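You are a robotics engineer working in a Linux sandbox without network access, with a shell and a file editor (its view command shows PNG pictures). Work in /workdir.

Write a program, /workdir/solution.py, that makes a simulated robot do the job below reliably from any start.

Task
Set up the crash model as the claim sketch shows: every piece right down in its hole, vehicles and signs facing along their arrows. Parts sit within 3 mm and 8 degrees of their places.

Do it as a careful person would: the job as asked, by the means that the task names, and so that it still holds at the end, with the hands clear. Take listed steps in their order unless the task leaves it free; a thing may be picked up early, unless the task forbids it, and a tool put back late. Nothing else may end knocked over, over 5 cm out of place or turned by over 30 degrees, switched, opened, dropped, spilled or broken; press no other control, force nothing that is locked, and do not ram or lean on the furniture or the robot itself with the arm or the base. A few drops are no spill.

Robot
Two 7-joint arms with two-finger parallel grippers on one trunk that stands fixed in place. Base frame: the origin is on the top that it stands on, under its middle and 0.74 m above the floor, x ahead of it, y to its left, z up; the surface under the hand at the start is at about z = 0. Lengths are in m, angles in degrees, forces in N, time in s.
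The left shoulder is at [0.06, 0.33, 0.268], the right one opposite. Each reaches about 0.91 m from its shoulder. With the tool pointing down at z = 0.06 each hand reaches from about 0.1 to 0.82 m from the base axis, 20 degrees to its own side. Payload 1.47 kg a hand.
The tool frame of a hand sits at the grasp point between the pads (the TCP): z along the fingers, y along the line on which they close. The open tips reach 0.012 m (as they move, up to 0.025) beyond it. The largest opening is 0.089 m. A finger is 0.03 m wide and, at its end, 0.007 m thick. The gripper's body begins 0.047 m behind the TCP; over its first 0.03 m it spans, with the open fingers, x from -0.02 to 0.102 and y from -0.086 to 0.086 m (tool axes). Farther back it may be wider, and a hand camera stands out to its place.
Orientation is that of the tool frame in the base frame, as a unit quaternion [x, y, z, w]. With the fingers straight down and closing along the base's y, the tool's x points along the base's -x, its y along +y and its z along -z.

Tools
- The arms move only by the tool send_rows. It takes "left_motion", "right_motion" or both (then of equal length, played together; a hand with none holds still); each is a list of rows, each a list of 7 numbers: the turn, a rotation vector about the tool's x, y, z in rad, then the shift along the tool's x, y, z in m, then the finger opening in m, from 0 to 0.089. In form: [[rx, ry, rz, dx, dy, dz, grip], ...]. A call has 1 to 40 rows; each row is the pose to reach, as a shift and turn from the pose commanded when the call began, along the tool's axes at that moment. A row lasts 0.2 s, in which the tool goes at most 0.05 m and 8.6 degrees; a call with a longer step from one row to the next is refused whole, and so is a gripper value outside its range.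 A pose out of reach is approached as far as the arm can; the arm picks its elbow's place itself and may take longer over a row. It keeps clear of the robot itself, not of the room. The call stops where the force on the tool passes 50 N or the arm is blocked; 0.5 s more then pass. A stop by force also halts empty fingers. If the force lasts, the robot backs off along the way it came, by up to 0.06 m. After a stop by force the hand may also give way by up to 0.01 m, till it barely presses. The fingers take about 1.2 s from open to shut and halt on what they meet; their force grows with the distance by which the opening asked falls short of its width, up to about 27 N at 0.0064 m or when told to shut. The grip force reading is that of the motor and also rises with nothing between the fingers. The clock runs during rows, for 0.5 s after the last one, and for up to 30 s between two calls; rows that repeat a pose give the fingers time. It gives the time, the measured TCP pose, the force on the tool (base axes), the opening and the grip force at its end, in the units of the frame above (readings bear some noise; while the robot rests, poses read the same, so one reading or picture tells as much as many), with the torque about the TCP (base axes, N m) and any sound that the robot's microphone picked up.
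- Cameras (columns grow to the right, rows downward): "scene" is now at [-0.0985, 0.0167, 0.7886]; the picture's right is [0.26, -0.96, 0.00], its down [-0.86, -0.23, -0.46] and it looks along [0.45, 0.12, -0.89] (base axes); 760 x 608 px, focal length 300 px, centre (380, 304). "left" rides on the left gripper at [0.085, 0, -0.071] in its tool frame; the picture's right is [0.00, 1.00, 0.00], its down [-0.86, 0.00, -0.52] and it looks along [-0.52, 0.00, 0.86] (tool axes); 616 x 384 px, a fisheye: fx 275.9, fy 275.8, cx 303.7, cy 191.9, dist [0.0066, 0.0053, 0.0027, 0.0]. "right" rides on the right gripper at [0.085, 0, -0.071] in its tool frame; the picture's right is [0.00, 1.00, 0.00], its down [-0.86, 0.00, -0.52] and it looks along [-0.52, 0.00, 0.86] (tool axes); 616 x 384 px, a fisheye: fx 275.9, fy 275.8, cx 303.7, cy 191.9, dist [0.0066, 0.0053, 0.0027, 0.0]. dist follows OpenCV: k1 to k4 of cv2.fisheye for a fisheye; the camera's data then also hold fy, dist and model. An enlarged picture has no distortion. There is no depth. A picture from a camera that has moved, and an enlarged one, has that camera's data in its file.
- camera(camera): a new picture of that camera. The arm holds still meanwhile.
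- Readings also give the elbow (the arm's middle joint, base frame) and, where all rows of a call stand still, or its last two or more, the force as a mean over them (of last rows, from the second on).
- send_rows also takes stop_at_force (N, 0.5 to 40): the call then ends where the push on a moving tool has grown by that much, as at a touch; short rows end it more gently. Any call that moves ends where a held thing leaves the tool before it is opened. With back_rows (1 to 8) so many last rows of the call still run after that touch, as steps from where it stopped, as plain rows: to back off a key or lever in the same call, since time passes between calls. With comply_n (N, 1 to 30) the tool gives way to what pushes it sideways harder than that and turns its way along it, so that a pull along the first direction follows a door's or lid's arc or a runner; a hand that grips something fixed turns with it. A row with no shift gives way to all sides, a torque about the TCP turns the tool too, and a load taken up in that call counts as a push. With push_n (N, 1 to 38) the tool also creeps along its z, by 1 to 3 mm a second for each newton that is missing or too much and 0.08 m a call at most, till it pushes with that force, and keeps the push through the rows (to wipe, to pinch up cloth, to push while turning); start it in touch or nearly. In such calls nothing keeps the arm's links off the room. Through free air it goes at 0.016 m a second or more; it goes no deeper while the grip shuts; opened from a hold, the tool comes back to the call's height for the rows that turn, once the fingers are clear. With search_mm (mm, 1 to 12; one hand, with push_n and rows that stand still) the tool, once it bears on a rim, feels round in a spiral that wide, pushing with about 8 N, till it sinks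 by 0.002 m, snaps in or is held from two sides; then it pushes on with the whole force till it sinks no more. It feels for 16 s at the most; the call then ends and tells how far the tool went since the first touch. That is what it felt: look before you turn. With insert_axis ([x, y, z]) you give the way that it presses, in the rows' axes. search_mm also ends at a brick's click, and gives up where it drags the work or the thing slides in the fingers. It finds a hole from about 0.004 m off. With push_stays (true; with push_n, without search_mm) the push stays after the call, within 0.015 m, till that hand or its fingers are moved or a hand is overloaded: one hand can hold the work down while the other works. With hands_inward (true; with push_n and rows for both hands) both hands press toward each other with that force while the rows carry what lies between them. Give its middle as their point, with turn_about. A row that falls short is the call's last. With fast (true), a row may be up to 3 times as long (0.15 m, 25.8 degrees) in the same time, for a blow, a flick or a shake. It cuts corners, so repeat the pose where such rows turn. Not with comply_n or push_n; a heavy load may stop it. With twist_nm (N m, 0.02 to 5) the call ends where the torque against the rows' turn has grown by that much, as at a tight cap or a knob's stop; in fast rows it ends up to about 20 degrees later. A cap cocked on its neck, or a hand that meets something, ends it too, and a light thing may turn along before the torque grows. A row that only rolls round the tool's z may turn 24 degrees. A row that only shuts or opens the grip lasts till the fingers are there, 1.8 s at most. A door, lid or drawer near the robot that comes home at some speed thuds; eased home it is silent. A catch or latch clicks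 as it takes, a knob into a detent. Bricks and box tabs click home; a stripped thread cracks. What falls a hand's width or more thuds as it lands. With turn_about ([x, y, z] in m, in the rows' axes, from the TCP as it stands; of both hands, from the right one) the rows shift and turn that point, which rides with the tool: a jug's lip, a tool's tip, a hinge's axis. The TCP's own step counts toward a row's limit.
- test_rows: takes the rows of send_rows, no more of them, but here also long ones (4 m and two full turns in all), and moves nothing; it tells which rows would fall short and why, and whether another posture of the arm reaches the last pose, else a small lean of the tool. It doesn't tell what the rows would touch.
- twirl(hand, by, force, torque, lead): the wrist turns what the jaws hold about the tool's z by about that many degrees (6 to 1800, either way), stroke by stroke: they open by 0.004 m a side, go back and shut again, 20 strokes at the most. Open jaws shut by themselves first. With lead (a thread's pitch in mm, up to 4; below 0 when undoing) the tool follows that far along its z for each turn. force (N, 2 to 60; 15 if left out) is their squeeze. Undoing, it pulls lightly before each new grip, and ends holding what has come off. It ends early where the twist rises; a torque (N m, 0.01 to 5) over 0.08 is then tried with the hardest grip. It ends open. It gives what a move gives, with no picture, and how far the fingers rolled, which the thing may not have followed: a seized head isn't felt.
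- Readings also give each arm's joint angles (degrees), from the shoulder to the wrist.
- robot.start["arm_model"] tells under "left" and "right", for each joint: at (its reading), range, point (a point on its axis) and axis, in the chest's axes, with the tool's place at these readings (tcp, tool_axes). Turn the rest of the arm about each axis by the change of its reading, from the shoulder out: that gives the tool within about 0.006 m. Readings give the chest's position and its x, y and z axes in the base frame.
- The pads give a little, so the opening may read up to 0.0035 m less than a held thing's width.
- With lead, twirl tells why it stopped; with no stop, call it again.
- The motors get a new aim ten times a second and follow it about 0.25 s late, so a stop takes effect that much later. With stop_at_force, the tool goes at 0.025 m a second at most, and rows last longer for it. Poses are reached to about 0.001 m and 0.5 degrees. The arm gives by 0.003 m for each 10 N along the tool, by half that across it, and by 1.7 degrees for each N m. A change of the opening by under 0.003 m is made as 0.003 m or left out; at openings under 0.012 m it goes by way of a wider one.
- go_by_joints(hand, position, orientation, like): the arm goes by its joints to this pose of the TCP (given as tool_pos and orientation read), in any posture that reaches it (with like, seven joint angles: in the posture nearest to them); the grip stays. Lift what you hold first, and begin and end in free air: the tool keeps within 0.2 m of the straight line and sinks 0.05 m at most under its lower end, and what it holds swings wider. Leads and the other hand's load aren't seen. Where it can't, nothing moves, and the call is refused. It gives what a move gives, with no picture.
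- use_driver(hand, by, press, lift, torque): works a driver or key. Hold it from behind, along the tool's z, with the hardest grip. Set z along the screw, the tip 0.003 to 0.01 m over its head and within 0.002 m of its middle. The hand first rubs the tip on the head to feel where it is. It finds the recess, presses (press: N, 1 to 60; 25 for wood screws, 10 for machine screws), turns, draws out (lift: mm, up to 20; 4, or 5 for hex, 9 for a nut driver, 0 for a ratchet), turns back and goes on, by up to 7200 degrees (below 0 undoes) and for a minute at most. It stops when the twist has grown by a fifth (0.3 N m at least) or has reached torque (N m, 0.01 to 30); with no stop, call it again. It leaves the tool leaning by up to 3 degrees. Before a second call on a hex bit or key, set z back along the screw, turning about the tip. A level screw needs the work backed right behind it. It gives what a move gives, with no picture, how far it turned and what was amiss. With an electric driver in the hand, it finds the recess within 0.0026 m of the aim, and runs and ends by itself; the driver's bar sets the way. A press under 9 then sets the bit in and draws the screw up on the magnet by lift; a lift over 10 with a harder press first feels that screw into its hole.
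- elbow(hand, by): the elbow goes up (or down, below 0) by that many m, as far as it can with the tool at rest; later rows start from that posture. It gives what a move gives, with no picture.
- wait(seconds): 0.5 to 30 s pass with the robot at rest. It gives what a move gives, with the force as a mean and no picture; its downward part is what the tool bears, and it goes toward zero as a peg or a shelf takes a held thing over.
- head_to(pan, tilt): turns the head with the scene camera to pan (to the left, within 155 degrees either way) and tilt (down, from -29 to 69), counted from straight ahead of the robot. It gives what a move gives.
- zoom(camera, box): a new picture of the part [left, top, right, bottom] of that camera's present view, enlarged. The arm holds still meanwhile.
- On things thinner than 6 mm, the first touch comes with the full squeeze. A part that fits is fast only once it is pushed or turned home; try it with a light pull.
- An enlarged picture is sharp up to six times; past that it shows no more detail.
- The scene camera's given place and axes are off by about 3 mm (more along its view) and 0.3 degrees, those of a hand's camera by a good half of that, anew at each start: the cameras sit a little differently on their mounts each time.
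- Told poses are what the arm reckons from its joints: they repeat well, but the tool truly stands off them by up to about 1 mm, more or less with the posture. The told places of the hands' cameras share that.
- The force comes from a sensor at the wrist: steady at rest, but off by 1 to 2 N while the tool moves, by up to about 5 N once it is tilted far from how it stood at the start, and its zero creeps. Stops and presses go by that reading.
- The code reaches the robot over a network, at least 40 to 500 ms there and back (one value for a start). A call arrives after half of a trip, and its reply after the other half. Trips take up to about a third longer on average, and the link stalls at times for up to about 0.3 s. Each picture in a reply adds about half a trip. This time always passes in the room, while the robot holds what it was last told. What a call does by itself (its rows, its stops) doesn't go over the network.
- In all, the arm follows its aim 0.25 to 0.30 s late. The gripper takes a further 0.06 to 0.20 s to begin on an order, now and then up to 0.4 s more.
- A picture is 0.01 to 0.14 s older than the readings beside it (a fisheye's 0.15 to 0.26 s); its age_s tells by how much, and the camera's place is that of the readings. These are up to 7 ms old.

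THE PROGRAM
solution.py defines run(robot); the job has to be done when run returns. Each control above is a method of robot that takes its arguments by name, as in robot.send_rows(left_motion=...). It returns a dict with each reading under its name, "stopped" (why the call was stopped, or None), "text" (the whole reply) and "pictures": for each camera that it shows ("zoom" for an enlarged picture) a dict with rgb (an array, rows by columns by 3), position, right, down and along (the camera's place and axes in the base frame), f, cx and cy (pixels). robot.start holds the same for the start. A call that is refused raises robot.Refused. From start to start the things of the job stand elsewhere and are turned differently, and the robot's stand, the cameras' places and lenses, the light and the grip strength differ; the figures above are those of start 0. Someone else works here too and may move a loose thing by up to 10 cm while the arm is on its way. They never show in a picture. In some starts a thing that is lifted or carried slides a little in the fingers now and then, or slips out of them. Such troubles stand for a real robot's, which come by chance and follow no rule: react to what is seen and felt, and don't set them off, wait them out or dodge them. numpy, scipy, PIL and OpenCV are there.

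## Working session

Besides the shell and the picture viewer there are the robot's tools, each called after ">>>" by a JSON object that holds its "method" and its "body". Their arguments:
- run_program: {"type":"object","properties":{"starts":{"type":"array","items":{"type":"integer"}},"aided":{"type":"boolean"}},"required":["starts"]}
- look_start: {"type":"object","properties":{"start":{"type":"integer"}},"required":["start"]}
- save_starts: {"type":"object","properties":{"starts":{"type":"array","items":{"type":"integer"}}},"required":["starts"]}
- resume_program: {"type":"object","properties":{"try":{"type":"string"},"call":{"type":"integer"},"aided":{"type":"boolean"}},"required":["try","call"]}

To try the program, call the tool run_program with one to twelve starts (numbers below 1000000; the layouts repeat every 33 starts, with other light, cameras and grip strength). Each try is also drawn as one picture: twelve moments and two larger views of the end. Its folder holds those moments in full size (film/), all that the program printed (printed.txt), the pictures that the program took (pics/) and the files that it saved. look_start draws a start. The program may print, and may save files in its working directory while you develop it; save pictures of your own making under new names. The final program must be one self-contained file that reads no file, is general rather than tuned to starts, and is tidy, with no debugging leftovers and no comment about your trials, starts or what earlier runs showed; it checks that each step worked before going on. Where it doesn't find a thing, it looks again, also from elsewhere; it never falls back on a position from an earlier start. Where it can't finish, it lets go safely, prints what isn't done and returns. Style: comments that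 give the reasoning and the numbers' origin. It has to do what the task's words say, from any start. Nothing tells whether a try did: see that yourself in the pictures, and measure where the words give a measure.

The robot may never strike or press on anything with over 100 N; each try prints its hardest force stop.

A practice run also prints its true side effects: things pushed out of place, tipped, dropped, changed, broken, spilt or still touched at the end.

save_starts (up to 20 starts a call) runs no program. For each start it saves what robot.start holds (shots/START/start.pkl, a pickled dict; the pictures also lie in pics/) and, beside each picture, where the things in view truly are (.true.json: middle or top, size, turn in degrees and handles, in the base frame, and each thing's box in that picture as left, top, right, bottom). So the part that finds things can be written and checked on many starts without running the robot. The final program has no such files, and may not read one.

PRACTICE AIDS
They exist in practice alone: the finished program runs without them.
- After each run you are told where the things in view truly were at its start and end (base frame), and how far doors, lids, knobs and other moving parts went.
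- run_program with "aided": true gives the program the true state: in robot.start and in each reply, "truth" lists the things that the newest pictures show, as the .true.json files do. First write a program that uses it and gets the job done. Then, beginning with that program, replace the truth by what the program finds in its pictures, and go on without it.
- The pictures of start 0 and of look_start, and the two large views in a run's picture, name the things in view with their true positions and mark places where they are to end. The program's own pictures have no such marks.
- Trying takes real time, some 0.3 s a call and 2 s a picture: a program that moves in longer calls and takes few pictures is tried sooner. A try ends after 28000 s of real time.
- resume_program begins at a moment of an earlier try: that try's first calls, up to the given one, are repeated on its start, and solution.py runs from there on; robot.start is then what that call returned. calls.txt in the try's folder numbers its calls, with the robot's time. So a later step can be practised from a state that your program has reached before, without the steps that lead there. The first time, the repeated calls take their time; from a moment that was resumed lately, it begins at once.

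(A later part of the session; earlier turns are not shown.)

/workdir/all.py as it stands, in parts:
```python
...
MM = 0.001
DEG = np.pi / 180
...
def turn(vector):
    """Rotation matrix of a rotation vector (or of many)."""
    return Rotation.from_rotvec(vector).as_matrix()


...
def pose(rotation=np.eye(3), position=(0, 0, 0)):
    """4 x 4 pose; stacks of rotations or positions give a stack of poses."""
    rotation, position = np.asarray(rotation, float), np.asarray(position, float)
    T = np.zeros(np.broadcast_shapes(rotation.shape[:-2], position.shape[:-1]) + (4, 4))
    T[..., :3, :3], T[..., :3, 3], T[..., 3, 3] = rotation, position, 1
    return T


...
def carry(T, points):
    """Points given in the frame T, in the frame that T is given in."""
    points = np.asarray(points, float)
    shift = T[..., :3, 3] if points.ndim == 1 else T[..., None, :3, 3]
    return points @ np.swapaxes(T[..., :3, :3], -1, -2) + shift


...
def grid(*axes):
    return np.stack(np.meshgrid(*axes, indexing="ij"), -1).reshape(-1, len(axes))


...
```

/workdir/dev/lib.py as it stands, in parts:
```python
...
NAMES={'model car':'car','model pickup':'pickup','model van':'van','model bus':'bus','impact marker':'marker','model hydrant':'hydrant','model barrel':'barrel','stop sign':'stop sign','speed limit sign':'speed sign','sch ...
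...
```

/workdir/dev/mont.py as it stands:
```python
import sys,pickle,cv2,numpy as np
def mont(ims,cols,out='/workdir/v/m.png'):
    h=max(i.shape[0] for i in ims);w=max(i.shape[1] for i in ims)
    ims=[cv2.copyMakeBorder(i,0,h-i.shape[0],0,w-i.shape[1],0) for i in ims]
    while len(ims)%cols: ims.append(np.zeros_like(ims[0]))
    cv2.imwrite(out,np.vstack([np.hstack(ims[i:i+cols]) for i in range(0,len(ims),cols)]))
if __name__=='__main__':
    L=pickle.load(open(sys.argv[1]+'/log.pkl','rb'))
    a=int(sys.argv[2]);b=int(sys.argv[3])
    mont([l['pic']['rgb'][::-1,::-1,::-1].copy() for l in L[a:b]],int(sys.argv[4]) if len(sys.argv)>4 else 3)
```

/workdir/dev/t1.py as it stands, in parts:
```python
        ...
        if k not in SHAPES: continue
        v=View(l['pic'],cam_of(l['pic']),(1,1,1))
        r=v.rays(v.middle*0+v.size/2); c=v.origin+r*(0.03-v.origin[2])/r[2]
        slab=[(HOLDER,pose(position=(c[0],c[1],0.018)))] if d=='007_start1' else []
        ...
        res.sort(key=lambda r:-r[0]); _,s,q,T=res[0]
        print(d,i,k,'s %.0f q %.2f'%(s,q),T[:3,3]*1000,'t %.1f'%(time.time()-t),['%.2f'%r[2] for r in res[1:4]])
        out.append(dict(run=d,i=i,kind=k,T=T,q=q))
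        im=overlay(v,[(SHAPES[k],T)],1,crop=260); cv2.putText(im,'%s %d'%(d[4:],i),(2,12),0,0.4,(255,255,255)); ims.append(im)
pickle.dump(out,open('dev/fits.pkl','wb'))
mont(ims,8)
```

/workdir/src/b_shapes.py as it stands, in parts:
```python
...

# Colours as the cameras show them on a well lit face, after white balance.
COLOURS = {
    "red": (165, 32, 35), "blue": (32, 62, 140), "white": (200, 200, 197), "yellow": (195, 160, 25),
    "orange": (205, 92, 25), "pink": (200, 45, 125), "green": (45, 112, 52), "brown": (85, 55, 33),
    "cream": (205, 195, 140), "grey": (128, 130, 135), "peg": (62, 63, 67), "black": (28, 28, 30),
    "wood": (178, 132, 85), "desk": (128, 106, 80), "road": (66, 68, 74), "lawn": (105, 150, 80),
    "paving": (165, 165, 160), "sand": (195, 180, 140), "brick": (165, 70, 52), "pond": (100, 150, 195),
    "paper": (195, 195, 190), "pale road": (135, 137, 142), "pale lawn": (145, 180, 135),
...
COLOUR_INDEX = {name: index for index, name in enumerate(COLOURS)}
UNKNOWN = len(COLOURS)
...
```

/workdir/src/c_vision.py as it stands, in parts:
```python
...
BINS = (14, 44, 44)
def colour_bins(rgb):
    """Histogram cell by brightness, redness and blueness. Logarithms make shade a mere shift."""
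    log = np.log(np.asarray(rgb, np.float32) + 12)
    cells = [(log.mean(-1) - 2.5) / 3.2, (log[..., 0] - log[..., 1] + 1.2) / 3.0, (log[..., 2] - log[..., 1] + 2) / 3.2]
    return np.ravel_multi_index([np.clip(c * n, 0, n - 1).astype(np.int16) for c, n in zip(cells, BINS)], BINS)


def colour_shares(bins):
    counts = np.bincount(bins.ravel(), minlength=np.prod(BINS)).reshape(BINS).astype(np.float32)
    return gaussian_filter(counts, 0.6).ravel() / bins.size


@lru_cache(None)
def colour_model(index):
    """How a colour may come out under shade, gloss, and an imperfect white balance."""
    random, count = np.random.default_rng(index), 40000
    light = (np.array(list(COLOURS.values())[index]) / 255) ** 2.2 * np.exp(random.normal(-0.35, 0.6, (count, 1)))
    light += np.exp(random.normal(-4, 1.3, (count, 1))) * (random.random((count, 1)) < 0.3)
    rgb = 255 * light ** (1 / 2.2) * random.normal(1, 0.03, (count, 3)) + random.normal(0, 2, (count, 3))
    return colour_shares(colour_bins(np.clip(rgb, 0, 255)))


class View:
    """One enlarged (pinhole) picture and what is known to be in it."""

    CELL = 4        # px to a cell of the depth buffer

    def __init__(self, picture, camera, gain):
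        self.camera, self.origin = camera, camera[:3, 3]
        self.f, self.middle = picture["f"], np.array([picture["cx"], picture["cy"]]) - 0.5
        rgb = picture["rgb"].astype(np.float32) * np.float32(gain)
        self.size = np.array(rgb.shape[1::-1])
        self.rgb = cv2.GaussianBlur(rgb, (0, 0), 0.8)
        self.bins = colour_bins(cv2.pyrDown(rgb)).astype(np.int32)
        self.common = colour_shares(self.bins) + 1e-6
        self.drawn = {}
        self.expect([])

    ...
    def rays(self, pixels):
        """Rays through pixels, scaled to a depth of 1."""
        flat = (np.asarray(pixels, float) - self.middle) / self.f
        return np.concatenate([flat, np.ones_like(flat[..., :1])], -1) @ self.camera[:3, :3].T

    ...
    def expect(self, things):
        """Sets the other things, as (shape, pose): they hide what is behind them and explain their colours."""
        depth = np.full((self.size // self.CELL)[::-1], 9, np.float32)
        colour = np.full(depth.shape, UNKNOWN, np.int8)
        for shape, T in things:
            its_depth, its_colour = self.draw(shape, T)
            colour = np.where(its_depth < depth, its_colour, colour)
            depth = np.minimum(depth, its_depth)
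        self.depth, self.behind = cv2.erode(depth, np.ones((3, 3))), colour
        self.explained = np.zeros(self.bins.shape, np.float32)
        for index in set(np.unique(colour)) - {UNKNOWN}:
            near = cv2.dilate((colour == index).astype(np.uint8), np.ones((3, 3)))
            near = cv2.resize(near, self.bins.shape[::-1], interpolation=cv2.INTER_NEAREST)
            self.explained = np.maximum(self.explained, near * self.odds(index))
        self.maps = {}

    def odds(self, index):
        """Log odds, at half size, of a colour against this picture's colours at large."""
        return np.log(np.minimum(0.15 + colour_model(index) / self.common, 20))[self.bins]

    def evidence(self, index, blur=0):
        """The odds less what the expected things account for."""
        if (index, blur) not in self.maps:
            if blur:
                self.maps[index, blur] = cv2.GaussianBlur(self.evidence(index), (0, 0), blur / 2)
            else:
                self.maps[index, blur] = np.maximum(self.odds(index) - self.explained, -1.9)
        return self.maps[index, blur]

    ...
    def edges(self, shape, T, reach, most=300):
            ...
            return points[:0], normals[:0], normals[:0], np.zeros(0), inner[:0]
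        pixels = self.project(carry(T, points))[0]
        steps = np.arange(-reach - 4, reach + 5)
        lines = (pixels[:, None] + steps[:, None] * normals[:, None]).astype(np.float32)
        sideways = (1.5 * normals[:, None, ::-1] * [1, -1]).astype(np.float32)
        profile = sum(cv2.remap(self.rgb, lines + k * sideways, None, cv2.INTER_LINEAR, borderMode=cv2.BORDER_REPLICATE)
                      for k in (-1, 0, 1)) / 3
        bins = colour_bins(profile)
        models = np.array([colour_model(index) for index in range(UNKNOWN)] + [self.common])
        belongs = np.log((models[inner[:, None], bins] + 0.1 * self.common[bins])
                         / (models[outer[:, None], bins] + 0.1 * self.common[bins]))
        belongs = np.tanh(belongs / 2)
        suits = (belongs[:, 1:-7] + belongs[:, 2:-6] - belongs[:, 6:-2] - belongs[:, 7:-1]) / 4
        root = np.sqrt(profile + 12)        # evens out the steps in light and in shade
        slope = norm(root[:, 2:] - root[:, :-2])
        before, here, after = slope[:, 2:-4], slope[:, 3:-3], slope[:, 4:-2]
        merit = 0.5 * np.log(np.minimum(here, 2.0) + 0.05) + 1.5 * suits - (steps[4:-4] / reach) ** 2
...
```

View /workdir/v/m.png

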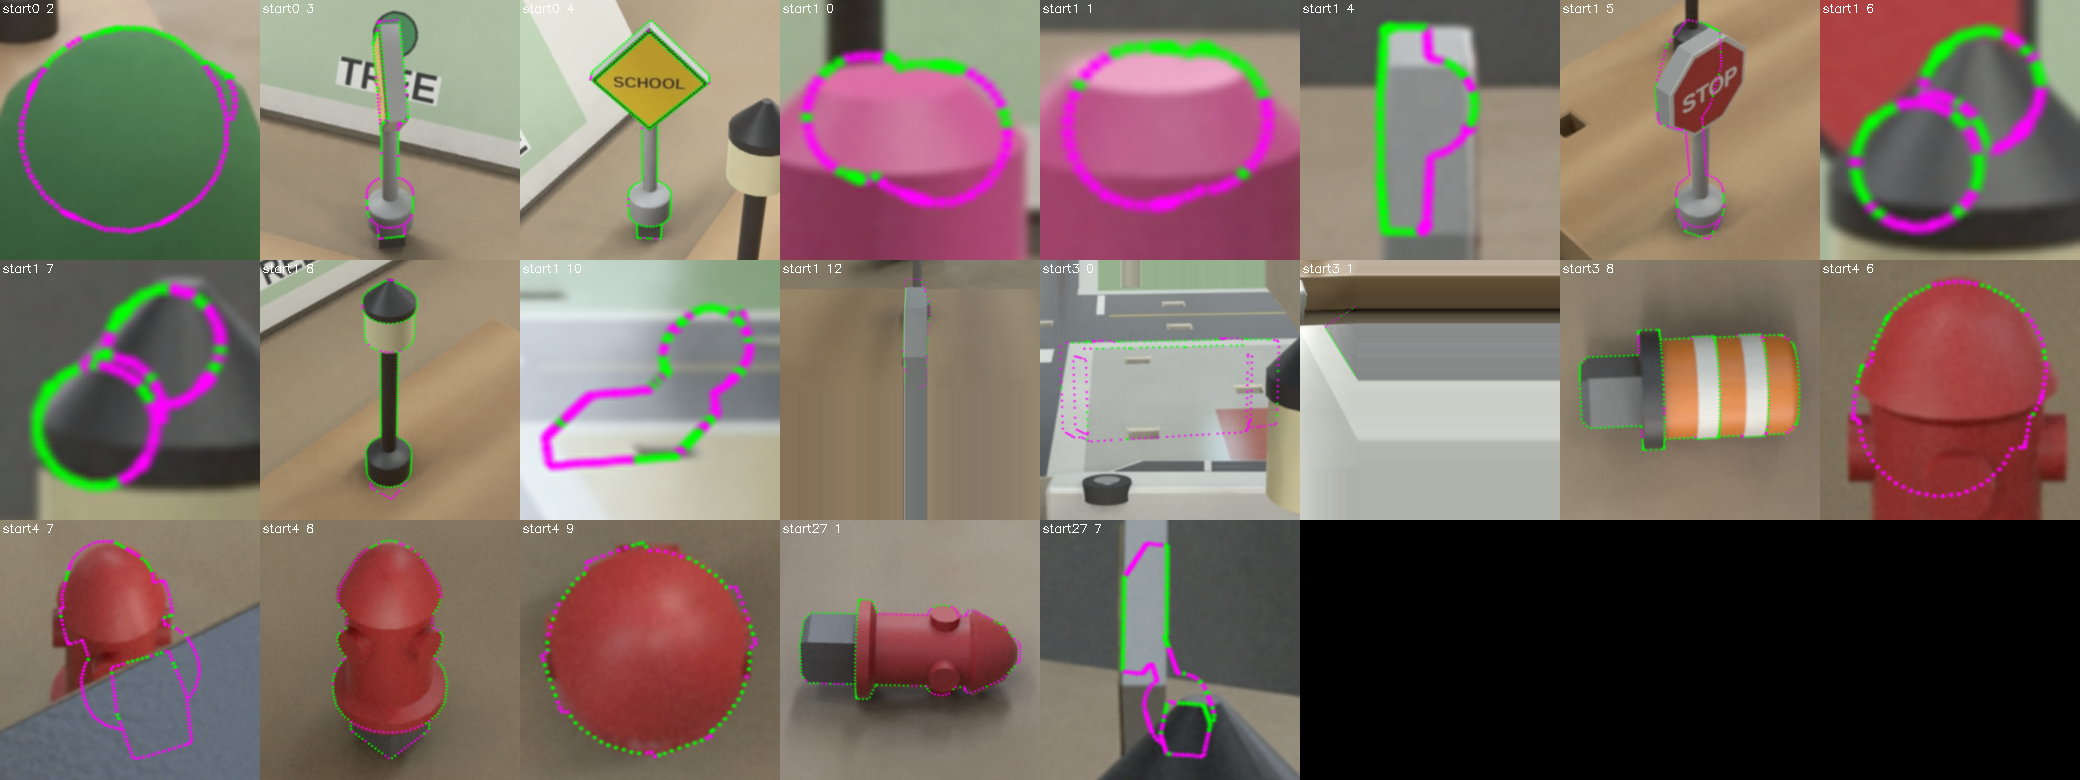

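```bash
cd /workdir && cat > dev/t2.py <<'EOF'
exec(open('/workdir/dev/lib.py').read())
import json
def truths(s):
    out={}
    for f in glob.glob('shots/%d/pics/*.true.json'%s):
        for t in json.load(open(f))['things']: out[(t['name'],tuple(t['centre']))]=t
    return list(out.values())
def pj(p,P):
    d=(P-p['position'])@np.column_stack([p['right'],p['down'],p['along']])
    if 'dist' in p and p.get('model'):
        r=np.hypot(d[:,0],d[:,1]);th=np.arctan2(r,d[:,2]);th=th*(1+p['dist'][0]*th**2+p['dist'][1]*th**4)
        return np.array([p['cx'],p['cy']])+p['f']*th[:,None]*d[:,:2]/r[:,None]
    return np.array([p['cx'],p['cy']])+p['f']*d[:,:2]/d[:,2:]
reg={'road':[(-170,-80,8,38),(-30,30,-10,15),(80,170,-38,-8)],'lawn':[(-170,-120,80,125),(80,170,-125,-85)],'paving':[(62,120,80,128)],'sand':[(-100,-62,-128,-80)],'brick':[(138,168,100,124)]}
acc={}
for s in range(33):
    st=pickle.load(open('shots/%d/start.pkl'%s,'rb'));tr=truths(s)
    b=[t for t in tr if t['name']=='crossroads board']
    if not b: continue
    T=pose(turn(Z*b[0]['yaw']*DEG),b[0]['centre'][:2]+[0.02])
    for cam,p in st['pictures'].items():
        row={}
        for k,rs in list(reg.items())+[('desk',[(-100,100,-185,-150)])]:
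            P=np.vstack([grid(np.linspace(a,b_,8),np.linspace(c,d,8),[0 if k!='desk' else -20]) for a,b_,c,d in rs])*MM
            uv=pj(p,carry(T,P)).astype(int); h,w=p['rgb'].shape[:2]
            ok=(uv[:,0]>0)&(uv[:,0]<w)&(uv[:,1]>0)&(uv[:,1]<h)
            if ok.sum()>30: row[k]=np.median(p['rgb'][uv[ok,1],uv[ok,0]],0)
        acc[s,cam]=row
    if s<12: print(s,b[0]['yaw'],{k:tuple(v.astype(int).tolist()) for k,v in acc[s,'scene'].items()})
for cam in ['scene','left','right']:
    for k in ['road','paving','lawn','sand','brick','desk']:
        A=np.array([r[k] for (s,c),r in acc.items() if c==cam and k in r])
        if len(A)<3: continue
        l=np.log(A+1); f=np.column_stack([l[:,1],l[:,0]-l[:,1],l[:,2]-l[:,1]])
        print(cam,k,len(A),np.median(A,0),'p10',np.percentile(f,10,0),'p90',np.percentile(f,90,0))
EOF
python dev/t2.py
```

```text
3 -90.0 {'road': (76, 80, 83), 'lawn': (100, 139, 79), 'paving': (162, 161, 151), 'sand': (206, 192, 151), 'brick': (148, 69, 51), 'desk': (120, 104, 81)}
5 -90.0 {'road': (68, 70, 71), 'lawn': (88, 121, 70), 'paving': (136, 138, 125), 'sand': (195, 187, 159), 'brick': (119, 60, 45), 'desk': (101, 88, 68)}
9 -90.0 {'road': (83, 90, 97), 'lawn': (105, 149, 90), 'paving': (169, 174, 169), 'sand': (238, 233, 211), 'brick': (152, 73, 57), 'desk': (132, 119, 99)}
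scene road 7 [67. 70. 71.] p10 [ 4.149 -0.086 -0.002] p90 [ 4.441 -0.015  0.079]
scene paving 7 [149.5 145.5 143. ] p10 [ 4.924 -0.038 -0.106] p90 [ 5.133  0.021 -0.024]
scene lawn 7 [100. 129.  79.] p10 [ 4.779 -0.354 -0.567] p90 [ 4.98  -0.288 -0.483]
scene sand 7 [195. 187. 153.] p10 [ 5.104  0.019 -0.278] p90 [ 5.341  0.081 -0.115]
scene brick 7 [126.5  61.   48. ] p10 [ 4.043  0.691 -0.304] p90 [ 4.296  0.775 -0.24 ]
scene desk 7 [101.   88.5  69. ] p10 [ 4.387  0.096 -0.249] p90 [ 4.712  0.137 -0.18 ]
left road 7 [86. 88. 92.] p10 [ 4.419 -0.065 -0.024] p90 [4.675 0.002 0.074]
left paving 7 [169. 156. 144.] p10 [ 4.994 -0.029 -0.117] p90 [ 5.176  0.05  -0.024]
left lawn 7 [168. 188. 159.] p10 [ 5.128 -0.195 -0.282] p90 [ 5.314 -0.124 -0.127]
left brick 7 [152.  69.  53.] p10 [ 4.11   0.698 -0.336] p90 [ 4.331  0.802 -0.231]
right road 7 [89.5 92.  95. ] p10 [ 4.369 -0.083 -0.016] p90 [ 4.817 -0.02   0.069]
right paving 7 [193.5 198.5 186.5] p10 [ 5.109 -0.061 -0.072] p90 [5.438 0.007 0.004]
right lawn 7 [145.5 176.  129. ] p10 [ 4.898 -0.284 -0.36 ] p90 [ 5.289 -0.184 -0.26 ]
right sand 7 [185. 175. 123.] p10 [ 2.973  0.027 -0.387] p90 [ 5.296  0.107 -0.163]
right brick 7 [173.  121.5 111. ] p10 [ 4.427  0.235 -0.164] p90 [ 5.004  0.543 -0.02 ]
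right desk 3 [96. 88. 72.] p10 [ 0.898  0.017 -0.196] p90 [ 4.927  0.096 -0.038]
```

```bash
cd /workdir && python - <<'EOF'
import re
p='src/c_vision.py'; s=open(p).read()
a=s.index('def colour_shares'); b=s.index('class View')
s=s[:a]+'''def colour_model(index):
    """How a colour may come out under shade, gloss and a camera's colour cast (up to 4 % or so)."""
    random, count = np.random.default_rng(index), 40000
    light = (np.array(list(COLOURS.values())[index]) / 255) ** 2.2 * np.exp(random.normal(-0.3, 0.65, (count, 1)))
    light += np.exp(random.normal(-3.7, 1.3, (count, 1))) * (random.random((count, 1)) < 0.3)
    rgb = 255 * light ** (1 / 2.2) * random.normal(1, 0.025, (count, 3)) + random.normal(0, 1.5, (count, 3))
    counts = np.bincount(colour_bins(np.clip(rgb, 0, 255)), minlength=np.prod(BINS)).reshape(BINS)
    return gaussian_filter(counts / count, 0.5).ravel()


@lru_cache(None)
def colour_odds():
    """Log odds of each colour, for each histogram cell, against the surroundings: mostly desk and wood."""
    models = np.array([colour_model(index) for index in range(UNKNOWN)])
    around = 0.5 * models[COLOUR_INDEX["desk"]] + 0.2 * models[COLOUR_INDEX["wood"]] + 0.3 * models.mean(0) + 1e-6
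    return np.log(np.clip(0.15 + np.vstack([models, 0.85 * around]) / around, 0, 20)).astype(np.float32)


'''+s[b:]
s=s.replace("def __init__(self, picture, camera, gain):","def __init__(self, picture, camera):").replace('''.astype(np.float32) * np.float32(gain)''','.astype(np.float32)')
s=s.replace("        self.common = colour_shares(self.bins) + 1e-6\n","")
a=s.index('    def odds'); b=s.index('    def evidence')
s=s[:a]+s[b:]
s=s.replace("near * self.odds(index)","near * colour_odds()[index][self.bins]").replace("np.maximum(self.odds(index) - self.explained, -1.9)","np.maximum(colour_odds()[index][self.bins] - self.explained, -1.9)")
s=s.replace('"""The odds less what the expected things account for."""','"""A colour\'s log odds over the picture (at half size), less what the expected things account for."""')
a=s.index('        models = np.array([colour_model(index) for index in range(UNKNOWN)] + [self.common])'); b=s.index('        suits =')
s=s[:a]+"        belongs = np.tanh((colour_odds()[inner[:, None], bins] - colour_odds()[outer[:, None], bins]) / 2)\n"+s[b:]
open(p,'w').write(s)
p='src/b_shapes.py'; s=open(p).read()
s=s.replace('"desk": (128, 106, 80), "road": (66, 68, 74), "lawn": (105, 150, 80)','"desk": (122, 106, 83), "road": (76, 79, 82), "lawn": (105, 142, 84)').replace('"paving": (165, 165, 160), "sand": (195, 180, 140), "brick": (165, 70, 52)','"paving": (165, 165, 156), "sand": (200, 188, 150), "brick": (150, 70, 54)')
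s=s.replace("on a well lit face, after white balance.","on a well lit face.")
open(p,'w').write(s)
p='dev/t1.py'; s=open(p).read()
s=s.replace(",(1,1,1))",")")
s=s.replace("r=v.rays(v.middle*0+v.size/2); c=v.origin+r*(0.03-v.origin[2])/r[2]","c=np.array(l['thing']['centre']) if 'thing' in l and NAMES[l['thing']['name']]==k else {'van':[.353,-.333,0],'tree':[.431,-.338,0],'school sign':[.484,-.238,0],'barrel':[.176,-.159,0],'car':[.082,.164,0]}[k] if d[2]=='5' else None\n        if c is None:\n            r=v.rays(v.size/2); c=v.origin+r*0.13\n        c=np.array(c)")
s=s.replace("        print(d,i,k,'s %.0f","        if q<0.7: print(d,i,k,'s %.0f").replace("crop=260","crop=220").replace("mont(ims,8)","mont(ims,9)")
open(p,'w').write(s)
EOF
python dev/t1.py
```

```text
{'car': (264, 954), 'pickup': (264, 936), 'van': (264, 954), 'bus': (168, 936), 'marker': (26, 200), 'hydrant': (26, 182), 'barrel': (26, 182), 'stop sign': (144, 900), 'speed sign': (192, 936), 'school sign': (120, 900), 'tree': (74, 182), 'lamp': (26, 200)}
005_start0 0 van s 71065 q 0.60 [ 351.545 -335.378    9.26 ] t 0.5 ['0.25', '0.19', '0.12']
005_start0 3 school sign s 6891 q 0.50 [ 485.459 -235.695    9.365] t 0.2 ['0.44', '0.52', '0.35']
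005_start0 5 barrel s -11222 q 0.11 [ 129.918 -162.065   15.793] t 0.1 []
007_start1 4 stop sign s 12947 q 0.41 [ 377.309 -134.812   83.819] t 0.1 ['0.45', '0.40', '0.39']
007_start1 9 speed sign s 8961 q 0.31 [565.743 516.878   6.971] t 0.5 ['0.21', '0.20', '0.26']
007_start1 10 speed sign s 17901 q 0.33 [371.621 484.924  84.007] t 0.1 ['0.44', '0.29', '0.25']
007_start1 11 speed sign none
007_start3 0 van s 117859 q 0.27 [ 408.218 -151.873   37.045] t 0.1 ['0.22', '0.17', '0.14']
007_start3 1 van none
007_start3 2 van s 102864 q 0.28 [ 408.319 -164.319   30.047] t 0.3 ['0.18', '0.19', '0.22']
007_start3 3 van s 107867 q 0.25 [ 429.947 -170.23    10.095] t 0.1 ['0.24', '0.13', '0.15']
007_start3 4 van s 202013 q 0.26 [ 416.187 -146.647   16.947] t 0.3 ['0.35', '0.24', '0.20']
007_start3 5 pickup s 133456 q 0.69 [ 130.214 -241.913    6.498] t 0.3 ['0.24', '0.26', '0.20']
007_start3 6 pickup s 57607 q 0.52 [ 147.469 -222.398   11.556] t 0.2 ['0.48', '0.45', '0.38']
007_start3 7 pickup s 118562 q 0.43 [ 129.823 -245.066   -1.386] t 0.1 ['0.26', '0.32', '0.24']
007_start4 1 bus s 181481 q 0.52 [183.299 478.786  14.258] t 0.3 ['0.42', '0.38', '0.32']
007_start4 4 bus s 160130 q 0.68 [181.527 486.232  14.162] t 0.1 ['0.60', '0.35', '0.27']
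007_start4 5 bus s 171656 q 0.65 [186.944 479.458  13.697] t 0.1 ['0.39', '0.38', '0.35']
007_start4 7 hydrant s 30999 q 0.38 [ 88.239 100.77    8.601] t 0.1 ['0.31', '0.39', '0.33']
007_start4 9 hydrant s 50969 q 0.64 [84.956 94.528  9.079] t 0.1 ['0.21', '0.20', '0.15']
007_start13 1 pickup s 161099 q 0.69 [ 362.752 -316.157   13.248] t 0.2 ['0.68', '0.66', '0.46']
007_start13 2 pickup none
007_start13 5 pickup s 114738 q 0.61 [ 353.69  -312.878   12.311] t 0.1 ['0.24', '0.22', '0.17']
007_start13 8 car none
007_start13 9 car s 45677 q 0.24 [141.776 488.79   12.528] t 0.1 ['0.16', '0.23', '0.21']
007_start27 4 tree none
007_start27 5 tree s 77131 q 0.64 [ 450.772 -573.349    7.35 ] t 0.1 ['0.63', '0.41', '0.41']
007_start27 6 school sign none
007_start27 7 school sign s 12023 q 0.22 [ 536.507 -487.951    9.313] t 0.1 ['0.18', '0.15', '0.07']
```

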